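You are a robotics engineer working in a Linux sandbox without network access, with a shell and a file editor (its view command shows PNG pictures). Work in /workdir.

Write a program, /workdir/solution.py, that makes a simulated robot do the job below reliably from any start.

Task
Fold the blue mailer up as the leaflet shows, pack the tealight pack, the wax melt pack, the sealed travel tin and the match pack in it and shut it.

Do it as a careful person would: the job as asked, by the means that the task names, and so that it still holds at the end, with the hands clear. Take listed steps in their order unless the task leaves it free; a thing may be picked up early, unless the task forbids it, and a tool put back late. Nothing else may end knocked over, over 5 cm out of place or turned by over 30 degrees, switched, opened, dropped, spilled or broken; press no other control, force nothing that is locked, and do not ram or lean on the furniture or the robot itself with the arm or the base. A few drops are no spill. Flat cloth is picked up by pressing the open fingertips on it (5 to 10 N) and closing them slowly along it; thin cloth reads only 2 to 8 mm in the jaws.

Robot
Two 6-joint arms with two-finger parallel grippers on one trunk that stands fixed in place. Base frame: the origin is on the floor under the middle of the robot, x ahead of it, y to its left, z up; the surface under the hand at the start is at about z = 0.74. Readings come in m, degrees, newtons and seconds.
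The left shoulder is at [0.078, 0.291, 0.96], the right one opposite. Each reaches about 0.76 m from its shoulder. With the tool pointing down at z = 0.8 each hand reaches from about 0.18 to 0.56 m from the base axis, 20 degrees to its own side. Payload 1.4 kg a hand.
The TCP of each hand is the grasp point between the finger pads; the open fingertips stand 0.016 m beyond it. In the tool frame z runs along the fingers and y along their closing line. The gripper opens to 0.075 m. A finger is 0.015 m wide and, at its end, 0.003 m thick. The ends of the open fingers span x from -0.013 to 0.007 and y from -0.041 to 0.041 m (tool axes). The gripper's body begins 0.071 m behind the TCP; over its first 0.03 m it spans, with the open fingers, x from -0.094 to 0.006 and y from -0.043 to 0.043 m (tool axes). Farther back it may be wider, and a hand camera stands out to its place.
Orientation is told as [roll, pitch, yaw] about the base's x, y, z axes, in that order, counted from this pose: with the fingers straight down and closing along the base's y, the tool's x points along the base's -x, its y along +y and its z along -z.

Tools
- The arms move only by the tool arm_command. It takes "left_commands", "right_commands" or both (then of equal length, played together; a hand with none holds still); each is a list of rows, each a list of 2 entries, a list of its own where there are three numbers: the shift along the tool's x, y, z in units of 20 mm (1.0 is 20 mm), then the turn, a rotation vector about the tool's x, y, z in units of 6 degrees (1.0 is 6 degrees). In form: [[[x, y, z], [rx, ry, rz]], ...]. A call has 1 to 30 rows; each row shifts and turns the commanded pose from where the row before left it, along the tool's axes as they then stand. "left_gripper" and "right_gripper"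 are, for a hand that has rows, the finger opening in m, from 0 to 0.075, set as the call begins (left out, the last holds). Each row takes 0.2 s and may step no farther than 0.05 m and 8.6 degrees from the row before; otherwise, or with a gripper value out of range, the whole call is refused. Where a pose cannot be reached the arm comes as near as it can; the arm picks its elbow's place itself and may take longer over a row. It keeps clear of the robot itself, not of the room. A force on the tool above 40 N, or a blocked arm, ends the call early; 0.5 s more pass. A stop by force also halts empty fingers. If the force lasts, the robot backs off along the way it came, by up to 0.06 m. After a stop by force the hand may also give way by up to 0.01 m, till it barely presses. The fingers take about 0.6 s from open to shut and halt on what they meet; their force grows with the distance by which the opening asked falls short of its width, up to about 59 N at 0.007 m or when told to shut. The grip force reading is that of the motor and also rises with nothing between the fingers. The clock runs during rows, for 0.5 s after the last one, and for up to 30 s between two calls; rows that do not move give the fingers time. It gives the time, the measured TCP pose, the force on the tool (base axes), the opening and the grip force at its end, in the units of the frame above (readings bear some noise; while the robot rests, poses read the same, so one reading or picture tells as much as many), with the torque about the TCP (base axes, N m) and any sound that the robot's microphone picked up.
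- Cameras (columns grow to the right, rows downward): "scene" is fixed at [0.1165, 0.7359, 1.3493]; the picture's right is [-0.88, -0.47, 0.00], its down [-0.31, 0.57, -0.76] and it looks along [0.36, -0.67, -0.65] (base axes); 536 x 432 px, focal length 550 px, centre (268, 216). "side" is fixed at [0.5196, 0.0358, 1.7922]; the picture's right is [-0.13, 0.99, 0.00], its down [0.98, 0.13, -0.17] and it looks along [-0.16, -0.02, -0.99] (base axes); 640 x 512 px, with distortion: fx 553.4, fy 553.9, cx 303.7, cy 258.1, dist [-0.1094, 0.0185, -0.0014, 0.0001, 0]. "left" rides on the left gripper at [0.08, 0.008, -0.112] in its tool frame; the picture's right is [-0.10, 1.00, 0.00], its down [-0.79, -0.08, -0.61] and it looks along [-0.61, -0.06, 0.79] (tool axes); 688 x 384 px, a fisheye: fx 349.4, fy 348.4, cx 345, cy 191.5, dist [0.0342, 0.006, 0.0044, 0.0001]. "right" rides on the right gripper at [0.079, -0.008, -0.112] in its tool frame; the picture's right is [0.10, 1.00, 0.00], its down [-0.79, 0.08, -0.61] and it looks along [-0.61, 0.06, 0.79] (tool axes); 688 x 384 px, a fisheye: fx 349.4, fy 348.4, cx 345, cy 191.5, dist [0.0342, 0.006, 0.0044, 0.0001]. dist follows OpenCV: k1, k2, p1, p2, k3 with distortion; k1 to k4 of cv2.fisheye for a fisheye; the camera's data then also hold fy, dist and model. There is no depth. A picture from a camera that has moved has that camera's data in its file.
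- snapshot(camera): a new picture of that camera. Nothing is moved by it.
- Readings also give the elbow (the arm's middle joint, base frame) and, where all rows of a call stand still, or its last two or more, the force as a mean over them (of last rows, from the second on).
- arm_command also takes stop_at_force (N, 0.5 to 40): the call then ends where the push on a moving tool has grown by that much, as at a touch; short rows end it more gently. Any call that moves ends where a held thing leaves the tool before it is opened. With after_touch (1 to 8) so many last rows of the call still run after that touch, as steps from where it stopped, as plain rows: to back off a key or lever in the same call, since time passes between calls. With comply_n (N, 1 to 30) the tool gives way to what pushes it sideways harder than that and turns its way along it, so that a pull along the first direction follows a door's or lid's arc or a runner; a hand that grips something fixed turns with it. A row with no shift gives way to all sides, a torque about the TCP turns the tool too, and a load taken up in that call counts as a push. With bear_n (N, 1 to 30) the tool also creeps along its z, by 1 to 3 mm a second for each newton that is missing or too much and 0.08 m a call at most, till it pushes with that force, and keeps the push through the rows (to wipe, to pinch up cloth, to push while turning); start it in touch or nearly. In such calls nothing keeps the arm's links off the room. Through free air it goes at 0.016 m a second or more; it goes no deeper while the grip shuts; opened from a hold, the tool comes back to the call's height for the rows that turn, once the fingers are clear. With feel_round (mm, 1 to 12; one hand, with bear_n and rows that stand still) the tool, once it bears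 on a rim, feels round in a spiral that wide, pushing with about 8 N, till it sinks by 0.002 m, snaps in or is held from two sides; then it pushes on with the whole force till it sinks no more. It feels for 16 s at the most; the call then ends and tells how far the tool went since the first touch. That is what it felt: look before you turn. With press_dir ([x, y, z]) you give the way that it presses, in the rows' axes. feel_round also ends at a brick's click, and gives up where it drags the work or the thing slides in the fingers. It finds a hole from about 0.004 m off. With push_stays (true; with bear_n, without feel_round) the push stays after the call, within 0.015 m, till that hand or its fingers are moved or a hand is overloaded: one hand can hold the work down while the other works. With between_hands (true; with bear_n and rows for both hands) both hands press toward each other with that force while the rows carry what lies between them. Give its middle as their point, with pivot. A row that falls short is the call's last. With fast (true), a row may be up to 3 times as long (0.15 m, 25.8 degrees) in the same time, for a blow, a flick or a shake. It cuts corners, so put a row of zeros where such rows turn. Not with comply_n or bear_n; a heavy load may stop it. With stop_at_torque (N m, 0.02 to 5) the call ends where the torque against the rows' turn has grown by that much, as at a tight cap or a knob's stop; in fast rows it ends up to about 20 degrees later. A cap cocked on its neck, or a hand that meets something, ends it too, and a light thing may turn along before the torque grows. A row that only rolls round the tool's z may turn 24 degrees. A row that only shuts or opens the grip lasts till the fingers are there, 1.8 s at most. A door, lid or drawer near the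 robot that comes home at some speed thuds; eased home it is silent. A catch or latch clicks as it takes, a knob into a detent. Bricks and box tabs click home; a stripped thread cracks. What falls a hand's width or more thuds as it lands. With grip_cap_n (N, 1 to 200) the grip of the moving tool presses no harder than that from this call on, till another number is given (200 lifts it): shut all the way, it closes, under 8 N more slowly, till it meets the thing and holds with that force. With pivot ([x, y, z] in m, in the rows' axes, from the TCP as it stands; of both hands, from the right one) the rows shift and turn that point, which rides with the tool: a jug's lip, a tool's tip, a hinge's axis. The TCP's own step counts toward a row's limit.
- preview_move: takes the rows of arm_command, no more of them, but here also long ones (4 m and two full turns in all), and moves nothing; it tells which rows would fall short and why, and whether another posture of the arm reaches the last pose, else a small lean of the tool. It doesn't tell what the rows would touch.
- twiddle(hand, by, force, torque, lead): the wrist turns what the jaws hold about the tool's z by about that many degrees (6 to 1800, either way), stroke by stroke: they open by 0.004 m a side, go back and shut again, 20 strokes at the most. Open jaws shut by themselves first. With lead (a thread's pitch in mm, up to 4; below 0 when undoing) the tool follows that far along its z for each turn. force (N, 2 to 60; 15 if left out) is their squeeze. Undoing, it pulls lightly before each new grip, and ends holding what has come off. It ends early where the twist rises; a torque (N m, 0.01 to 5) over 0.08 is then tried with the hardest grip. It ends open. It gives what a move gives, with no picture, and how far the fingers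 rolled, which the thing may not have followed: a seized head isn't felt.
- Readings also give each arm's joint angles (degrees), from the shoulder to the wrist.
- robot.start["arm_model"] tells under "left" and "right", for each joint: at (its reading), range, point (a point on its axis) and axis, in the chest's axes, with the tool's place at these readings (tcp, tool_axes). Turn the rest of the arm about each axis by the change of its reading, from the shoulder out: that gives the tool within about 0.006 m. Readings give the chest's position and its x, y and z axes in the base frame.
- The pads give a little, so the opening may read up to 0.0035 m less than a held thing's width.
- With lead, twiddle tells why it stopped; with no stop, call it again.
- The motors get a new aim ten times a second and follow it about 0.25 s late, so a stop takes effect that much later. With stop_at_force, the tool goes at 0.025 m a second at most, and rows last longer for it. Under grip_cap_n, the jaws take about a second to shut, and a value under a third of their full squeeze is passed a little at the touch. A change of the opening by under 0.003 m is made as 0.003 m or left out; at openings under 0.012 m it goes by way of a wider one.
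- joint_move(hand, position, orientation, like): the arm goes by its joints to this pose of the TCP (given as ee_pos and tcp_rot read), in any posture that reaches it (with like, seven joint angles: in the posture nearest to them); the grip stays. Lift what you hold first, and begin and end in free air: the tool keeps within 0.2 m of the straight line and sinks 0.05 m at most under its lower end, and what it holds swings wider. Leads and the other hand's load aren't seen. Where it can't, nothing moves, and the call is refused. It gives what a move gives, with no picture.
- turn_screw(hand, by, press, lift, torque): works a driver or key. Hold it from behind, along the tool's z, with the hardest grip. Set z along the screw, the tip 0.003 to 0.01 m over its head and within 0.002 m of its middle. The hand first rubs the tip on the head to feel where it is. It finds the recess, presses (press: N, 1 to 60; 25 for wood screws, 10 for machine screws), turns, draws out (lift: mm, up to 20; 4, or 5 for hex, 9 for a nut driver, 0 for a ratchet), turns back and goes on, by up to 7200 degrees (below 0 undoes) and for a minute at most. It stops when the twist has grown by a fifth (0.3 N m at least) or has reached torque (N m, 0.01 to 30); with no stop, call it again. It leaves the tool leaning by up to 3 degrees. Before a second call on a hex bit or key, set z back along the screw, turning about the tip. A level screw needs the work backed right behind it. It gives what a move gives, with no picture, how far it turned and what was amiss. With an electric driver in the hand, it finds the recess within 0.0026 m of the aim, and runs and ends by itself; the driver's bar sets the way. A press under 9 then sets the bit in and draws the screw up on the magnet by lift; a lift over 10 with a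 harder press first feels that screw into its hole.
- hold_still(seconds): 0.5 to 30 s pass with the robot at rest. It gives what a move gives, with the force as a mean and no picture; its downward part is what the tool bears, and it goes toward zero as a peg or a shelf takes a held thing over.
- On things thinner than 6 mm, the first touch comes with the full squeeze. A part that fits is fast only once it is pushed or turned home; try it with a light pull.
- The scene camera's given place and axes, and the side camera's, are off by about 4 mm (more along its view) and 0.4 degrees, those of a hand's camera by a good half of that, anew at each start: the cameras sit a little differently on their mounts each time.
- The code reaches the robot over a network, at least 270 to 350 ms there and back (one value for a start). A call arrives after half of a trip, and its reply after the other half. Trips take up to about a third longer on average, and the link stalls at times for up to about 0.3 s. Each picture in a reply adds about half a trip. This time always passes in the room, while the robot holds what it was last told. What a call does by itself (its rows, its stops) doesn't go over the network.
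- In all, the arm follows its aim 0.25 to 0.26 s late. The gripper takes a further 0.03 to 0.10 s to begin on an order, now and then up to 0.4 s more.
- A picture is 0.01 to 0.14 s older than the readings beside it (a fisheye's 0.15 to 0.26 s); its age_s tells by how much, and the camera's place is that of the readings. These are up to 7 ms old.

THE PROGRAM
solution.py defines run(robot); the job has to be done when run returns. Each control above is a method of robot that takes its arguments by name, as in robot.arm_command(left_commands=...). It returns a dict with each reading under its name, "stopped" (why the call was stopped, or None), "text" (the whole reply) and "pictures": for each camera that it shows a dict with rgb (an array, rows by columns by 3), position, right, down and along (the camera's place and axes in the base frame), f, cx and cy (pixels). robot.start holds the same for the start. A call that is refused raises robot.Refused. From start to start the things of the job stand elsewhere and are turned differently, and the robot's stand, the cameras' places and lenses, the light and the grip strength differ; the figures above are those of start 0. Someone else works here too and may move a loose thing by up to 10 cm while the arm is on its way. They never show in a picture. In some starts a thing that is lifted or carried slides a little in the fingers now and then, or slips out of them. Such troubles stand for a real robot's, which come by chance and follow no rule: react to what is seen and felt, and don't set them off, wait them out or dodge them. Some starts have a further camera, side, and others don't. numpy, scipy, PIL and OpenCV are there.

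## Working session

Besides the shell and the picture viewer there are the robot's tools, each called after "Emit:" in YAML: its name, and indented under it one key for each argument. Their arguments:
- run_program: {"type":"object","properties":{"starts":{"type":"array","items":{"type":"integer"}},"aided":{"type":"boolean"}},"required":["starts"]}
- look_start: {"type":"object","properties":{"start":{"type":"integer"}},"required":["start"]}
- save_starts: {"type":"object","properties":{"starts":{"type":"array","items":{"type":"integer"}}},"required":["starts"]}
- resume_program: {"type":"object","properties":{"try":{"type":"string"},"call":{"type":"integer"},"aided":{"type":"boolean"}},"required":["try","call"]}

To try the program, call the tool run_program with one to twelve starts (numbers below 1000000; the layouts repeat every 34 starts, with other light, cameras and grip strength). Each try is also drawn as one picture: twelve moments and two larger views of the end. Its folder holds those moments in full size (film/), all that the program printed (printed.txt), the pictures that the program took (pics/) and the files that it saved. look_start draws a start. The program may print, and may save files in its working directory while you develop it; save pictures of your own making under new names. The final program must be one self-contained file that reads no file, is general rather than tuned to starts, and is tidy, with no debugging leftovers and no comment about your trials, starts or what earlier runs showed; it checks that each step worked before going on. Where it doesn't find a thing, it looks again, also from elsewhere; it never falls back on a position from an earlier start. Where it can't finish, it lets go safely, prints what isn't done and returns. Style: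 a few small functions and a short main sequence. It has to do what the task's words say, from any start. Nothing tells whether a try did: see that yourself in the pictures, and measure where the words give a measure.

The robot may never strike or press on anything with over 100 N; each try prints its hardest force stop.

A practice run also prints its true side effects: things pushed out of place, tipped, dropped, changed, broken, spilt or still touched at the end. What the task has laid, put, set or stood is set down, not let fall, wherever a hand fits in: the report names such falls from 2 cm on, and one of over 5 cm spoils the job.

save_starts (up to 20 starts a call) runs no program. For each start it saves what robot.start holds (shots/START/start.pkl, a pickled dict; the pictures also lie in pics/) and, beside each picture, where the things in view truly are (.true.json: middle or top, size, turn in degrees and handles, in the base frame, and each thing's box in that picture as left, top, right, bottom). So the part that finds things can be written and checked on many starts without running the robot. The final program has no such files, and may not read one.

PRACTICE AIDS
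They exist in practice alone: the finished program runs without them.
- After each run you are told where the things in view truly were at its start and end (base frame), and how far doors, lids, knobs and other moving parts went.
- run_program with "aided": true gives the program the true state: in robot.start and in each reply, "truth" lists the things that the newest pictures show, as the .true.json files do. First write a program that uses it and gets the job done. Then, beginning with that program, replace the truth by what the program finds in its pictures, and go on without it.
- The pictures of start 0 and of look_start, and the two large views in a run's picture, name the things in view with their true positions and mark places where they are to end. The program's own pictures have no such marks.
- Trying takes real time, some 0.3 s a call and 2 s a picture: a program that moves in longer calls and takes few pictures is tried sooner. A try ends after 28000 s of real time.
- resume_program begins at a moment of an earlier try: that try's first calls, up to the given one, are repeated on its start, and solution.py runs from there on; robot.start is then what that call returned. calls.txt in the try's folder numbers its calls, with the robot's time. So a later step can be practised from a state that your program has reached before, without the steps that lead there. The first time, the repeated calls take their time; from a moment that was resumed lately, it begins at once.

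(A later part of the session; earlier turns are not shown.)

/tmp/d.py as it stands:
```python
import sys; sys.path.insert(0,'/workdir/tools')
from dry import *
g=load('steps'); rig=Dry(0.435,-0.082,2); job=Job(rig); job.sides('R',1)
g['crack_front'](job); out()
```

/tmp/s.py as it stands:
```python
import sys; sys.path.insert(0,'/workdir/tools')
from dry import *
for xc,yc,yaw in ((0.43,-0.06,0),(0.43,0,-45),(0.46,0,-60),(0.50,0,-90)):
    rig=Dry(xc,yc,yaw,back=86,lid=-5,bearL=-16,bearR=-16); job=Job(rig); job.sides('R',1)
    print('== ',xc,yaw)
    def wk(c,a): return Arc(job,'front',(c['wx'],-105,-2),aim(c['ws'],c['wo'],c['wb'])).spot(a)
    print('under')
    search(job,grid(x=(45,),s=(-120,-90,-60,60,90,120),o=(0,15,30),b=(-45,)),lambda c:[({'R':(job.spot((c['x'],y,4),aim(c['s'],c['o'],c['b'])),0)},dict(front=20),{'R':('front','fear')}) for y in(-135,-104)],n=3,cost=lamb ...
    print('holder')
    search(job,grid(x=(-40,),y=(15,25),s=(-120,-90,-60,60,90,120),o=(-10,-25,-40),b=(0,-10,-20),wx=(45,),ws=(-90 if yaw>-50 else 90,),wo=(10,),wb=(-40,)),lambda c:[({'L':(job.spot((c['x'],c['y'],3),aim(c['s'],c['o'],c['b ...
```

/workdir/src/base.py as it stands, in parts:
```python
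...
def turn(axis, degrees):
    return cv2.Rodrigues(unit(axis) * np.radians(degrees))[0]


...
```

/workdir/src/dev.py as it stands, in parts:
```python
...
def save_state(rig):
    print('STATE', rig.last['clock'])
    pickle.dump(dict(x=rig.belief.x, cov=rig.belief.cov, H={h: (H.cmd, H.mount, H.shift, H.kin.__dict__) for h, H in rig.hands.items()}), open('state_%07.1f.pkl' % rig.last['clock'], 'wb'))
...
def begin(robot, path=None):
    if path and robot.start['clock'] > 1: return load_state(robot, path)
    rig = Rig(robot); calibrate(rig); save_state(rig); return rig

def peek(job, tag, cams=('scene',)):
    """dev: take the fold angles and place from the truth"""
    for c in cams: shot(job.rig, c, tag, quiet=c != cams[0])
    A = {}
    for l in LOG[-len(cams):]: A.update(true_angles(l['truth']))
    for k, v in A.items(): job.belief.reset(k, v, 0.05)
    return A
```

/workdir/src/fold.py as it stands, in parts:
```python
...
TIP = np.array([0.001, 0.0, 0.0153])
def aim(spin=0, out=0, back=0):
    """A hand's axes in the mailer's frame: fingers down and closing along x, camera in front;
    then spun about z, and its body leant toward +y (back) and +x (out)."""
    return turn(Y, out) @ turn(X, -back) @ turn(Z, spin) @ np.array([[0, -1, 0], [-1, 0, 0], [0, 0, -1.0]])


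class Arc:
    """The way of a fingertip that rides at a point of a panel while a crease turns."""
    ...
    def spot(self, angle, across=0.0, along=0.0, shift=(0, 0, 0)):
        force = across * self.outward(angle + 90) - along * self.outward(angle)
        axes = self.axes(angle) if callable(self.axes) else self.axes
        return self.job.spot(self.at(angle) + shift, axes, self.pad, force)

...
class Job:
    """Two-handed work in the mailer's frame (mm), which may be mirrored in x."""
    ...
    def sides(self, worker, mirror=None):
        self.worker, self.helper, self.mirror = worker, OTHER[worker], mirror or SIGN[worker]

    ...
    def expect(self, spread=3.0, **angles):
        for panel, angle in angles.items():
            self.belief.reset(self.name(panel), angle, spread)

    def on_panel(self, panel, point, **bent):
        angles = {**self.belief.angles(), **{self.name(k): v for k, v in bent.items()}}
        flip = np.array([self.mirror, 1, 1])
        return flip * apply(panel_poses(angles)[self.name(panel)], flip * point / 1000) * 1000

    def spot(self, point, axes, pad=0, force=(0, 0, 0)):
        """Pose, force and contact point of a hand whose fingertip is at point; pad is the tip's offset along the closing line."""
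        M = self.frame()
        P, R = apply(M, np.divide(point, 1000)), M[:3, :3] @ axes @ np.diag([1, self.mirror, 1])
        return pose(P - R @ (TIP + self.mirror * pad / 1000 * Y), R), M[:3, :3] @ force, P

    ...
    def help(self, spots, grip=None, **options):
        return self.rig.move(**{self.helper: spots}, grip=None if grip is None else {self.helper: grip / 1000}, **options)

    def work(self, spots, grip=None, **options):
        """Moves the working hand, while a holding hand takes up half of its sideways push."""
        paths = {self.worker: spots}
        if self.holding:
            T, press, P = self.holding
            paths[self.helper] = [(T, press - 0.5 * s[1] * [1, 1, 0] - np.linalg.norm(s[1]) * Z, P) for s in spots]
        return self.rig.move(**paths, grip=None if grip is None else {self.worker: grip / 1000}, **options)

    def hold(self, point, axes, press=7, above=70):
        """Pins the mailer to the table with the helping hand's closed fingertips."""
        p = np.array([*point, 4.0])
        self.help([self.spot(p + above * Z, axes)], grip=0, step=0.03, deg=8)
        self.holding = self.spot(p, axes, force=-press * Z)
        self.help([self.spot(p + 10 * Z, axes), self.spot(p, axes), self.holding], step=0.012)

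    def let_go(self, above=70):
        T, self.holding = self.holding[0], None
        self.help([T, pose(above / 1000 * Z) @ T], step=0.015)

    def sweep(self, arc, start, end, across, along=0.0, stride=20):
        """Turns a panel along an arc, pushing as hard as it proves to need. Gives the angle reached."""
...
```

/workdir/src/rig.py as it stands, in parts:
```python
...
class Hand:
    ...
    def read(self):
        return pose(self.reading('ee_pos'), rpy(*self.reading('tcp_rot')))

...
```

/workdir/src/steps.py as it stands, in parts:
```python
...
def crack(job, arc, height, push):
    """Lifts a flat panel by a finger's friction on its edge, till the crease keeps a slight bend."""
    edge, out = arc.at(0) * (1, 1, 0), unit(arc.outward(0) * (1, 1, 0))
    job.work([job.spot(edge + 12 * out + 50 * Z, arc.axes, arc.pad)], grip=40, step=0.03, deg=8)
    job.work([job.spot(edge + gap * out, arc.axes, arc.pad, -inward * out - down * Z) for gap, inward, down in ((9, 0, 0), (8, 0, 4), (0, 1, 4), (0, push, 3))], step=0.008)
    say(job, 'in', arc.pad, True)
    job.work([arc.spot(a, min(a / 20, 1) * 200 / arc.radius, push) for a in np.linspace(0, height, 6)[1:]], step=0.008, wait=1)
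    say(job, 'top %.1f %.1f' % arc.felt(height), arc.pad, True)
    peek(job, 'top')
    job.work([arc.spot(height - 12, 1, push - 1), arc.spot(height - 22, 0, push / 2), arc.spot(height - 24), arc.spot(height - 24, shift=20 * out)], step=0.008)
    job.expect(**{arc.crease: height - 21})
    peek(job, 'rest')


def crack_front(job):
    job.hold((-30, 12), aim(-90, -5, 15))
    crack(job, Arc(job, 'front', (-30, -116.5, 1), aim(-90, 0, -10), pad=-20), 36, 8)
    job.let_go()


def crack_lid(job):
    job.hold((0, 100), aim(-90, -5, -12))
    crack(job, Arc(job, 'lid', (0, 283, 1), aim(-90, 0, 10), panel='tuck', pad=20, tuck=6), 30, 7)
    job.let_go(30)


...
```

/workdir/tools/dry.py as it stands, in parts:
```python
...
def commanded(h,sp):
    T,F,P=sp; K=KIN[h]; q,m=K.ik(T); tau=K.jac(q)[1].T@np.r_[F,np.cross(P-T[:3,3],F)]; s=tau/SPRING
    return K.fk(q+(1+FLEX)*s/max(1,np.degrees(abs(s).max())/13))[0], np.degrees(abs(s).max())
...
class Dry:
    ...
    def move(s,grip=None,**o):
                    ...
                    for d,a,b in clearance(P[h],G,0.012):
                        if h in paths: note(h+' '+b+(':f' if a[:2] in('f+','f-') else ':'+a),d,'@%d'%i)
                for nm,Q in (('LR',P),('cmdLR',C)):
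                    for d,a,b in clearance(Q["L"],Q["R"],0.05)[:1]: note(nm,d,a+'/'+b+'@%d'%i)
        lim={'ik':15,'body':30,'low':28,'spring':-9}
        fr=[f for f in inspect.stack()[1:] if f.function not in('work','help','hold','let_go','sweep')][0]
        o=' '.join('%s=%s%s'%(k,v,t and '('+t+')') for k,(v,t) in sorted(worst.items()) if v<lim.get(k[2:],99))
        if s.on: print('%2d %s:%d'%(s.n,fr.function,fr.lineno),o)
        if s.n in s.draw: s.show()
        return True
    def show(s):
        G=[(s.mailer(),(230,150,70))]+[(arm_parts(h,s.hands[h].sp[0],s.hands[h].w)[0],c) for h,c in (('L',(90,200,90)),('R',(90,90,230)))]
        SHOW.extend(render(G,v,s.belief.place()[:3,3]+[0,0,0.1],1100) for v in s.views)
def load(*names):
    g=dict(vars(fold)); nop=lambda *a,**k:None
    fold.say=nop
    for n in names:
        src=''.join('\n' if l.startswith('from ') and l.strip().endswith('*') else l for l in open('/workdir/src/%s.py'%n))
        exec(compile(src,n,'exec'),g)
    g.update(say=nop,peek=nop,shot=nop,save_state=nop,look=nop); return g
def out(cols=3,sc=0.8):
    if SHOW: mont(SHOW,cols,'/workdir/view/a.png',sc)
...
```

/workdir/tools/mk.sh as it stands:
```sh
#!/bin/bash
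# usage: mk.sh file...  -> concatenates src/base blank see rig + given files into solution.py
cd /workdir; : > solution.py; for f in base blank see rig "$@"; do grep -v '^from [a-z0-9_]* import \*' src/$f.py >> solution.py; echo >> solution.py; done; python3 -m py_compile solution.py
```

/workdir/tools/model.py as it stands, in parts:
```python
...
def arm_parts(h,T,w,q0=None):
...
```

```bash
cd /workdir; python3 - <<'E'
s=open('/workdir/tools/dry.py').read()
s=s.replace("    def show(s):\n","    def show(s,cmd=False):\n").replace("arm_parts(h,s.hands[h].sp[0],s.hands[h].w)[0],c)","arm_parts(h,commanded(h,s.hands[h].sp)[0] if cmd else s.hands[h].sp[0],s.hands[h].w)[0],c)").replace("if s.n in s.draw: s.show()","if s.n in s.draw: s.show()\n        if -s.n in s.draw: s.show(True)")
open('/workdir/tools/dry.py','w').write(s)
E
sed -i "s/job.sides('R',1)/job.sides('R',1); rig.draw={5,-5}; rig.views=((0,5),(90,5),(0,89))/" /tmp/d.py; python3 /tmp/d.py >/dev/null
```

```text
(no output)
```

View /workdir/view/a.png

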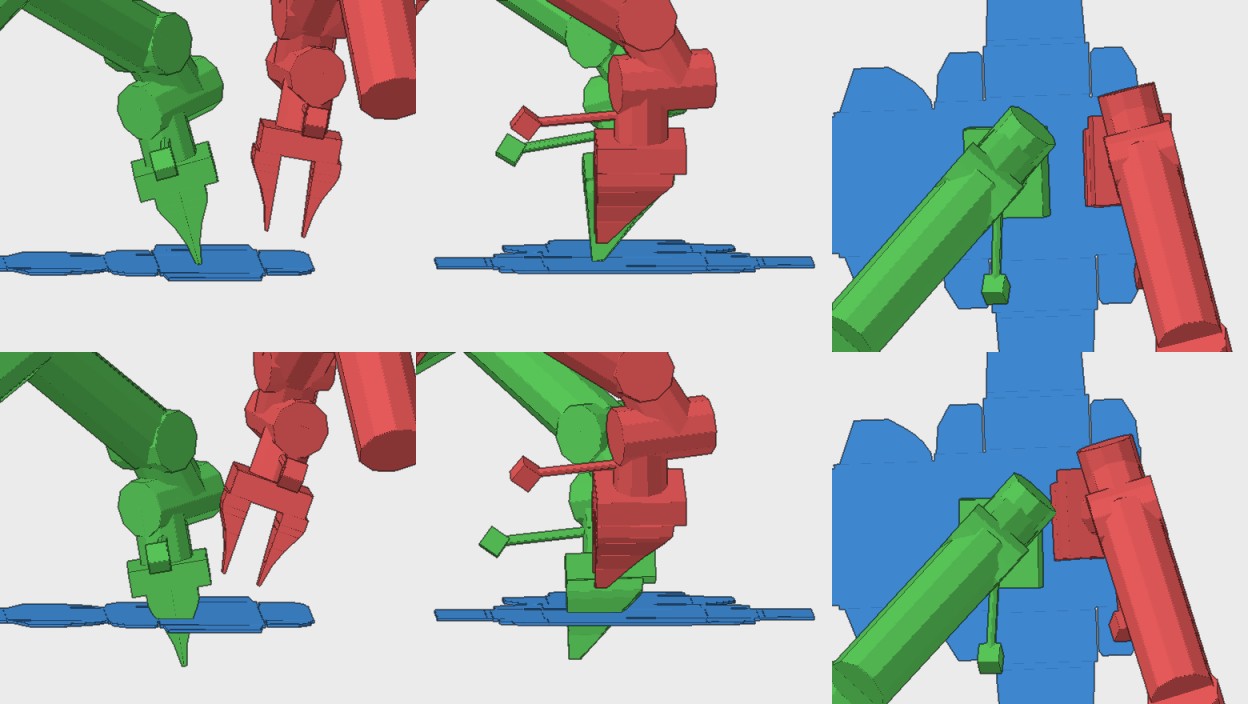

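```bash
cd /workdir; sed -i "s/job.hold((-30, 12), aim(-90, -5, 15))/job.hold((-30, 12), aim(-90, -10, 35))/; s/grip=40, step/grip=2 * abs(arc.pad), step/; s/aim(-90, 0, -10), pad=-20/aim(-90, 0, -14), pad=-14/; s/aim(-90, 0, 10), panel='tuck', pad=20/aim(-90, 0, 14), panel='tuck', pad=14/" src/steps.py;  tools/mk.sh dev fold steps e1; python3 /tmp/d.py
```

```text
 1 crack_front:19 
 2 crack_front:19 L base:f=0(@1)
 3 crack:7 L base:f=0(@0)
 4 crack:8 L base:f=0(@0) R front:f=0(@2)
 5 crack:10 L base:f=0(@0) R front:f=5(@0)
 6 crack:13 L base:f=0(@0) R front:f=9(@2)
 7 crack_front:21 L base:f=0(@0)
```

Emit:
resume_program:
  try: "022_start14"
  call: 25
  aided: true

```text
start 14: the program ran to its end; ended at 63 s after 9 calls; force stops 0; side effects: none; picture: runs/028_start14/film.png
truly, at the start (base frame, m): blue mailer middle [0.435, -0.082, 0.741], turned 2.0 degrees; tealight pack middle [0.445, 0.307, 0.749], turned 145.0 degrees; blue mailer inside top [0.435, -0.078, 0.743], turned 2.0 degrees; wax melt pack middle [0.692, 0.286, 0.749], turned -147.0 degrees; sealed travel tin middle [0.583, -0.344, 0.75], turned 106.0 degrees; match pack middle [0.487, -0.296, 0.748], turned 131.0 degrees; blue votive cup middle [0.39, -0.51, 0.766], turned -90.0 degrees; green votive cup middle [0.39, -0.61, 0.766], turned -90.0 degrees; white votive cup middle [0.49, -0.51, 0.766], turned -90.0 degrees; red votive cup middle [0.49, -0.61, 0.766], turned -90.0 degrees; blue mailer left lid wing middle [0.325, 0.09, 0.741], turned to 0.0 degrees (shut 90.0, open 0.0); blue mailer left back ear middle [0.316, 0.001, 0.741], turned to 0.0 degrees (shut 90.0, open 0.0); blue mailer lid middle [0.429, 0.093, 0.741], turned to -0.0 degrees (shut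 90.0, open 0.0); blue mailer left inner wall middle [0.249, -0.089, 0.741], turned to -0.0 degrees (shut 90.0, open 0.0); blue mailer left wall top middle [0.281, -0.088, 0.741], turned to -0.0 degrees (shut 90.0, open 0.0); blue mailer tuck flap middle [0.426, 0.175, 0.741], turned to -0.0 degrees (shut 90.0, open 0.0)
truly, at the end (base frame, m): blue mailer middle [0.435, -0.082, 0.741], turned 2.0 degrees; tealight pack middle [0.445, 0.307, 0.749], turned 145.0 degrees; blue mailer inside top [0.435, -0.078, 0.743], turned 2.0 degrees; wax melt pack middle [0.692, 0.286, 0.749], turned -147.0 degrees; sealed travel tin middle [0.583, -0.344, 0.75], turned 106.0 degrees; match pack middle [0.487, -0.296, 0.748], turned 131.0 degrees; blue mailer front wall middle [0.439, -0.169, 0.742], turned to 1.0 degrees (shut 90.0, open 0.0); blue mailer left front ear middle [0.323, -0.173, 0.742], turned to 0.0 degrees (shut 90.0, open 0.0); blue mailer back wall middle [0.432, 0.006, 0.741], turned to -0.0 degrees (shut 90.0, open 0.0); blue mailer left outer wall middle [0.313, -0.087, 0.742], turned to 0.0 degrees (shut 90.0, open 0.0); blue mailer left back ear middle [0.316, 0.0, 0.742], turned to 0.0 degrees (shut 90.0, open 0.0); blue mailer right front ear middle [0.555, -0.164, 0.742], turned to 0.0 degrees (shut 90.0, open 0.0); blue mailer left wall top middle [0.281, -0.088, 0.742], turned to -0.0 degrees (shut 90.0, open 0.0); blue mailer right outer wall middle [0.558, -0.077, 0.742], turned to 0.0 degrees (shut 90.0, open 0.0); blue mailer left inner wall middle [0.249, -0.089, 0.742], turned to -0.0 degrees (shut 90.0, open 0.0); blue mailer lid middle [0.429, 0.093, 0.742], turned to 0.0 degrees (shut 90.0, open 0.0)
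truly, parts that move: blue mailer left lid wing turns from 90 (shut) to 0 (open) degrees: 0 at the start, 0 to 0 on the way, 0 at the end; blue mailer left back ear turns from 90 (shut) to 0 (open) degrees: 0 at the start, 0 to 0 on the way, 0 at the end; blue mailer lid turns from 90 (shut) to 0 (open) degrees: -0 at the start, -0 to -0 on the way, 0 at the end; blue mailer left inner wall turns from 90 (shut) to 0 (open) degrees: -0 at the start, -0 to -0 on the way, -0 at the end; blue mailer left wall top turns from 90 (shut) to 0 (open) degrees: -0 at the start, -0 to -0 on the way, -0 at the end; blue mailer tuck flap turns from 90 (shut) to 0 (open) degrees: -0 at the start, -0 to -0 on the way, -0 at the end; blue mailer left front ear turns from 90 (shut) to 0 (open) degrees: -0 at the start, -0 to -0 on the way, 0 at the end; blue mailer front wall turns from 90 (shut) to 0 (open) degrees: 0 at the start, 0 to 1 on the way, 1 at the end
  53.1 in                     | R [ -27.5 -119.1    0.4] F[-0.   8.6 -3.2] w28.9 | L [-28.9  11.8   7.8] F[  0.3  -4.9 -16.9] w0.0
  55.9 top 83.8 0.2           | R [-32.6 -62.7  34.2] F[-0.1 -0.2  2.9] w28.1 | L [-28.8  12.    7.6] F[  0.5  -5.3 -17.2] w0.0
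  #1 top M[435 -82 741] y2.0 t0
  #2 rest M[435 -82 741] y2.0 t0
STATE 62.7
```

```bash
cd /workdir
python3 - <<'E'
s=open('/workdir/src/steps.py').read()
a=s.index('def crack_front'); b=s.index('def crack_lid')
s=s[:a]+s[b:]+'''

def tipped(job, degrees, axes, shift=(0, 0, 0)):
    """A hand that straddles the tuck flap while the mailer is tipped about its back crease."""
    crease = np.array([0, 59.0, 0])
    point = crease + turn(X, -degrees) @ (job.on_panel('tuck', (0, 255, 1)) + shift - crease)
    return job.spot(point, turn(X, -degrees * 0.6) @ axes)


def slip_under(job, point, rod, outward, axes):
    """Tips the mailer backward, lays the working hand's closed fingers at point and lowers the mailer onto them."""
    job.help([tipped(job, 0, axes, 60 * Z)], grip=45, step=0.03, deg=8)
    job.help([tipped(job, a, axes) for a in (0, 10, 20, 30, 38)], step=0.015)
    peek(job, 'tipped')
    job.work([job.spot(point + 45 * outward + 40 * Z, rod), job.spot(point + 25 * outward, rod), job.spot(point, rod)], grip=0, step=0.02, deg=8)
    job.help([tipped(job, a, axes) for a in (30, 20, 10, 4)] + [tipped(job, 4, axes, 60 * Z)], step=0.015)
    peek(job, 'lowered')


def raise_front(job):
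    rod = aim(-90, 5, -48)
    slip_under(job, np.array([45, -104, 3.0]), rod, -Y, aim(-90, -10, 0))
    job.expect(front=17)
    job.help([job.spot((-90, -10, 250), aim(-90, -25, -10))], grip=0, step=0.03)
    job.hold((-45, 22), aim(-90, -25, -10), above=100)
    peek(job, 'held')
    arc = Arc(job, 'front', (45, -105, -2), lambda a: aim(-90, 8, np.interp(a, (100, 150), (-48, -42))))
    job.sweep(arc, 10, 130, 5, stride=30)
    peek(job, 'pushed')
    job.sweep(arc, 130, 147, 6, 2)
    peek(job, 'pushed', ('scene', 'left', 'right'))
    job.work([arc.spot(a, max(0, (a - 100) / 10)) for a in (135, 120, 100, 85)] + [job.spot((45, -140, 70), rod)], step=0.015)
    job.expect(front=85)
    peek(job, 'rest')
'''
open('/workdir/src/steps.py','w').write(s)
E
cat > src/e1.py <<'E'
def run(robot):
    rig = begin(robot, '/workdir/runs/025_start14/state_00099.9.pkl'); job = Job(rig); job.sides('L', 1)
    job.holding = job.spot((0, -10, 4), aim(-90, -5, -38), force=-10 * Z)
    job.let_go(30); job.help([job.spot((30, -190, 70), aim(-90, 0, -40))], step=0.03)
    job.work([job.spot((0, 200, 250), aim(-90, -10, 10))], step=0.03, deg=8)
    job.sides('R', 1)
    raise_front(job); save_state(rig)
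E
cat > /tmp/d.py <<'E'
import sys; sys.path.insert(0,'/workdir/tools')
from dry import *
g=load('steps'); rig=Dry(0.435,-0.082,2,back=86,lid=-5,bearL=-16,bearR=-16); job=Job(rig); job.sides('R',1); rig.draw={7,-12}
rig.on=False; job.help([job.spot((0, 200, 250), aim(-90, -10, 10))]); rig.on=True; rig.n=0
g['raise_front'](job); out()
E
tools/mk.sh dev fold steps e1; python3 /tmp/d.py
```

```text
 1 slip_under:52 L ik=-99(@0)
 2 slip_under:53 L ik=-99(@0) L tuck:f=0(@1)
 3 slip_under:55 R front:f=0(@2) R low=19(rail)
 4 slip_under:56 L ik=-99(@4) L tuck:f=0(@2)
 5 raise_front:64 L ik=-99(@0)
 6 raise_front:65 L ik=-99(@0)
 7 raise_front:65 L base:f=0(@1)
 8 raise_front:68 L base:f=0(@0) R front:f=0(@0)
 9 raise_front:68 L base:f=0(@0) R front:f=0(@0) cmdLR=45(rail/f+1@1)
10 raise_front:68 L base:f=0(@0) R fearR:f=7(@1) R front:f=0(@0) cmdLR=43(rail/f+1@0)
11 raise_front:68 L base:f=0(@0) LR=40(j6/cam@1) R fearR:f=4(@1) R front:f=0(@0) cmdLR=31(j6/cam@1)
12 raise_front:70 L base:f=0(@0) L front:f=12(@0) LR=33(j6/cam@1) R front:f=0(@0) cmdLR=30(j6/cam@1)
13 raise_front:72 L base:f=0(@0) LR=37(j6/cam@0) R front:f=10(@0) R ik=13(@4) cmdLR=31(j6/cam@0)
```

```bash
cd /workdir; wc -l src/*.py tools/*.py; cat src/base.py src/blank.py
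```

```text
   96 src/base.py
   44 src/blank.py
   78 src/dev.py
    7 src/e1.py
  117 src/fold.py
   67 src/oldrig.py
  193 src/rig.py
  149 src/see.py
   74 src/steps.py
   34 tools/armid.py
   34 tools/armid2.py
   24 tools/armid3.py
   21 tools/cam.py
  102 tools/dry.py
   23 tools/geo.py
   25 tools/keep.py
   20 tools/keep2.py
    5 tools/kins.py
   13 tools/logs.py
   97 tools/model.py
   14 tools/mont.py
   40 tools/pnp.py
   16 tools/tab.py
 1293 total
import numpy as np
import cv2
from scipy.optimize import least_squares
from scipy.spatial.transform import Rotation as Rot

DOWN = np.diag([-1.0, 1.0, -1.0])


def unit(v):
    v = np.asarray(v, float)
    return v / np.linalg.norm(v)


def turn(axis, degrees):
    return cv2.Rodrigues(unit(axis) * np.radians(degrees))[0]


def pose(p, R=np.eye(3)):
    T = np.eye(4)
    T[:3, :3], T[:3, 3] = R, p
    return T


def apply(T, P):
    return np.asarray(P, float) @ T[:3, :3].T + T[:3, 3]


def rpy(r, p, y):
    return Rot.from_euler('xyz', [r, p, y], degrees=True).as_matrix() @ DOWN


def rotvec(R):
    return Rot.from_matrix(R).as_rotvec()


def blend(A, B, s):
    w = rotvec(A[:3, :3].T @ B[:3, :3])
    return pose(A[:3, 3] + s * (B[:3, 3] - A[:3, 3]), A[:3, :3] @ Rot.from_rotvec(s * w).as_matrix())


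def apart(A, B):
    return np.linalg.norm(A[:3, 3] - B[:3, 3]), np.degrees(np.linalg.norm(rotvec(A[:3, :3].T @ B[:3, :3])))


class Kin:
    def __init__(self, model, chest):
        use = [0, 1, 3, 4, 5, 6]
        self.at = np.radians(np.array(model['at'])[use])
        self.lo, self.hi = np.radians(np.array(model['range'])[use]).T
        self.point = np.array(model['point'])[use] + chest
        self.axis = np.array([unit(a) for a in np.array(model['axis'])[use]])
        R = Rot.from_matrix(np.array(model['tool_axes']).T).as_matrix()
        self.tool = pose(np.array(model['tcp']) + chest, R)
        self.K = [np.cross(np.eye(3), a) for a in self.axis]

    def fk(self, q):
        R, t, pts, axes = np.eye(3), np.zeros(3), [], []
        for K, a, p, d in zip(self.K, self.axis, self.point, q - self.at):
            pts.append(R @ p + t)
            axes.append(R @ a)
            J = np.eye(3) + np.sin(d) * K + (1 - np.cos(d)) * K @ K
            t, R = t + R @ (p - J @ p), R @ J
        return pose(t, R) @ self.tool, np.array(pts), np.array(axes)

    def jac(self, q):
        T, pts, axes = self.fk(q)
        return T, np.vstack([np.cross(axes, T[:3, 3] - pts).T, axes.T])

    def ik(self, T, q=None):
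        q = self.at.copy() if q is None else q.copy()
        for _ in range(60):
            F, J = self.jac(q)
            e = np.r_[T[:3, 3] - F[:3, 3], cv2.Rodrigues(T[:3, :3] @ F[:3, :3].T)[0].ravel()]
            if np.abs(e).max() < 2e-5:
                return q, np.degrees(min((q - self.lo).min(), (self.hi - q).min()))
            d = J.T @ np.linalg.solve(J @ J.T + 1e-4 * np.eye(6), e)
            q = np.clip(q + d * min(1, 0.4 / np.abs(d).max()), self.lo - 0.7, self.hi + 0.7)
        return q, -99.0


def project(p, P):
    d = np.asarray(P, float) - np.asarray(p['position'])
    x, y, z = d @ np.asarray(p['right']), d @ np.asarray(p['down']), d @ np.asarray(p['along'])
    if p.get('model') == 'fisheye':
        r = np.hypot(x, y) + 1e-12
        t, k = np.arctan2(r, z), p['dist']
        t = t * (1 + k[0] * t ** 2 + k[1] * t ** 4 + k[2] * t ** 6 + k[3] * t ** 8)
        u, v = x / r * t, y / r * t
    else:
        u, v = x / z, y / z
        if 'dist' in p:
            k1, k2, p1, p2, k3 = p['dist']
            r2 = u * u + v * v
            g = 1 + k1 * r2 + k2 * r2 ** 2 + k3 * r2 ** 3
            u, v = u * g + 2 * p1 * u * v + p2 * (r2 + 2 * u * u), v * g + p1 * (r2 + 2 * v * v) + 2 * p2 * u * v
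    return np.stack([p['cx'] + p['f'] * u, p['cy'] + p.get('fy', p['f']) * v], -1)
from base import *

CARD = 0.0025


def mirrored(points):
    return points + [(-x, y) for x, y in points[::-1]]


def build_panels():
    """name -> (parent, point on the crease, its axis, outline) in mm, in the flat blank's frame."""
    X, Y = np.array([1.0, 0, 0]), np.array([0, 1.0, 0])
    panels = {
        'base': (None, None, None, mirrored([(93, -59), (93, 59)])),
        'front': ('base', (0, -59), -X, mirrored([(0, -106), (6, -108), (9, -112), (10, -116.5), (90, -116.5), (90, -59)])),
        'back': ('base', (0, 59), X, mirrored([(90, 59), (90, 117)])),
        'lid': ('back', (0, 117), X, mirrored([(82, 117), (82, 231.4)])),
        'tuck': ('lid', (0, 231.4), X, mirrored([(77.5, 231.4), (77.5, 264), (75, 273), (69, 280), (60, 283)])),
    }
    ear = [(90, 62), (140, 62), (145, 66), (145, 98), (121, 112), (90, 115)]
    for side, s in (('L', -1), ('R', 1)):
        parts = {
            'outer': ('base', 93.2, [(93.2, -59.5), (151.2, -59.5), (151.2, 59.5), (93.2, 59.5)]),
            'top': ('outer' + side, 151.2, [(151.2, -55.5), (158, -55.5), (158, 55.5), (151.2, 55.5)]),
            'inner': ('top' + side, 158, [(158, -55.5), (214, -52.5), (214, 52.5), (158, 55.5)]),
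            'fear': ('front', 90, [(x, -y) for x, y in ear[::-1]]),
            'bear': ('back', 90, ear),
            'wing': ('lid', 82, [(82, 120), (92, 122), (103, 129), (113, 139), (122, 152), (131, 168), (131, 207), (82, 225)]),
        }
        for name, (parent, x, outline) in parts.items():
            panels[name + side] = (parent, (s * x, 0), -s * Y, [(s * u, v) for u, v in outline][::s])
    return panels


PANELS = build_panels()


def panel_poses(angles):
    poses = {'base': np.eye(4)}
    for name, (parent, point, axis, _) in PANELS.items():
        if parent:
            R, p = turn(axis, angles.get(name, 0.0)), np.array([*point, CARD * 500]) / 1000
            poses[name] = poses[parent] @ pose(p - R @ p, R)
    return poses
```

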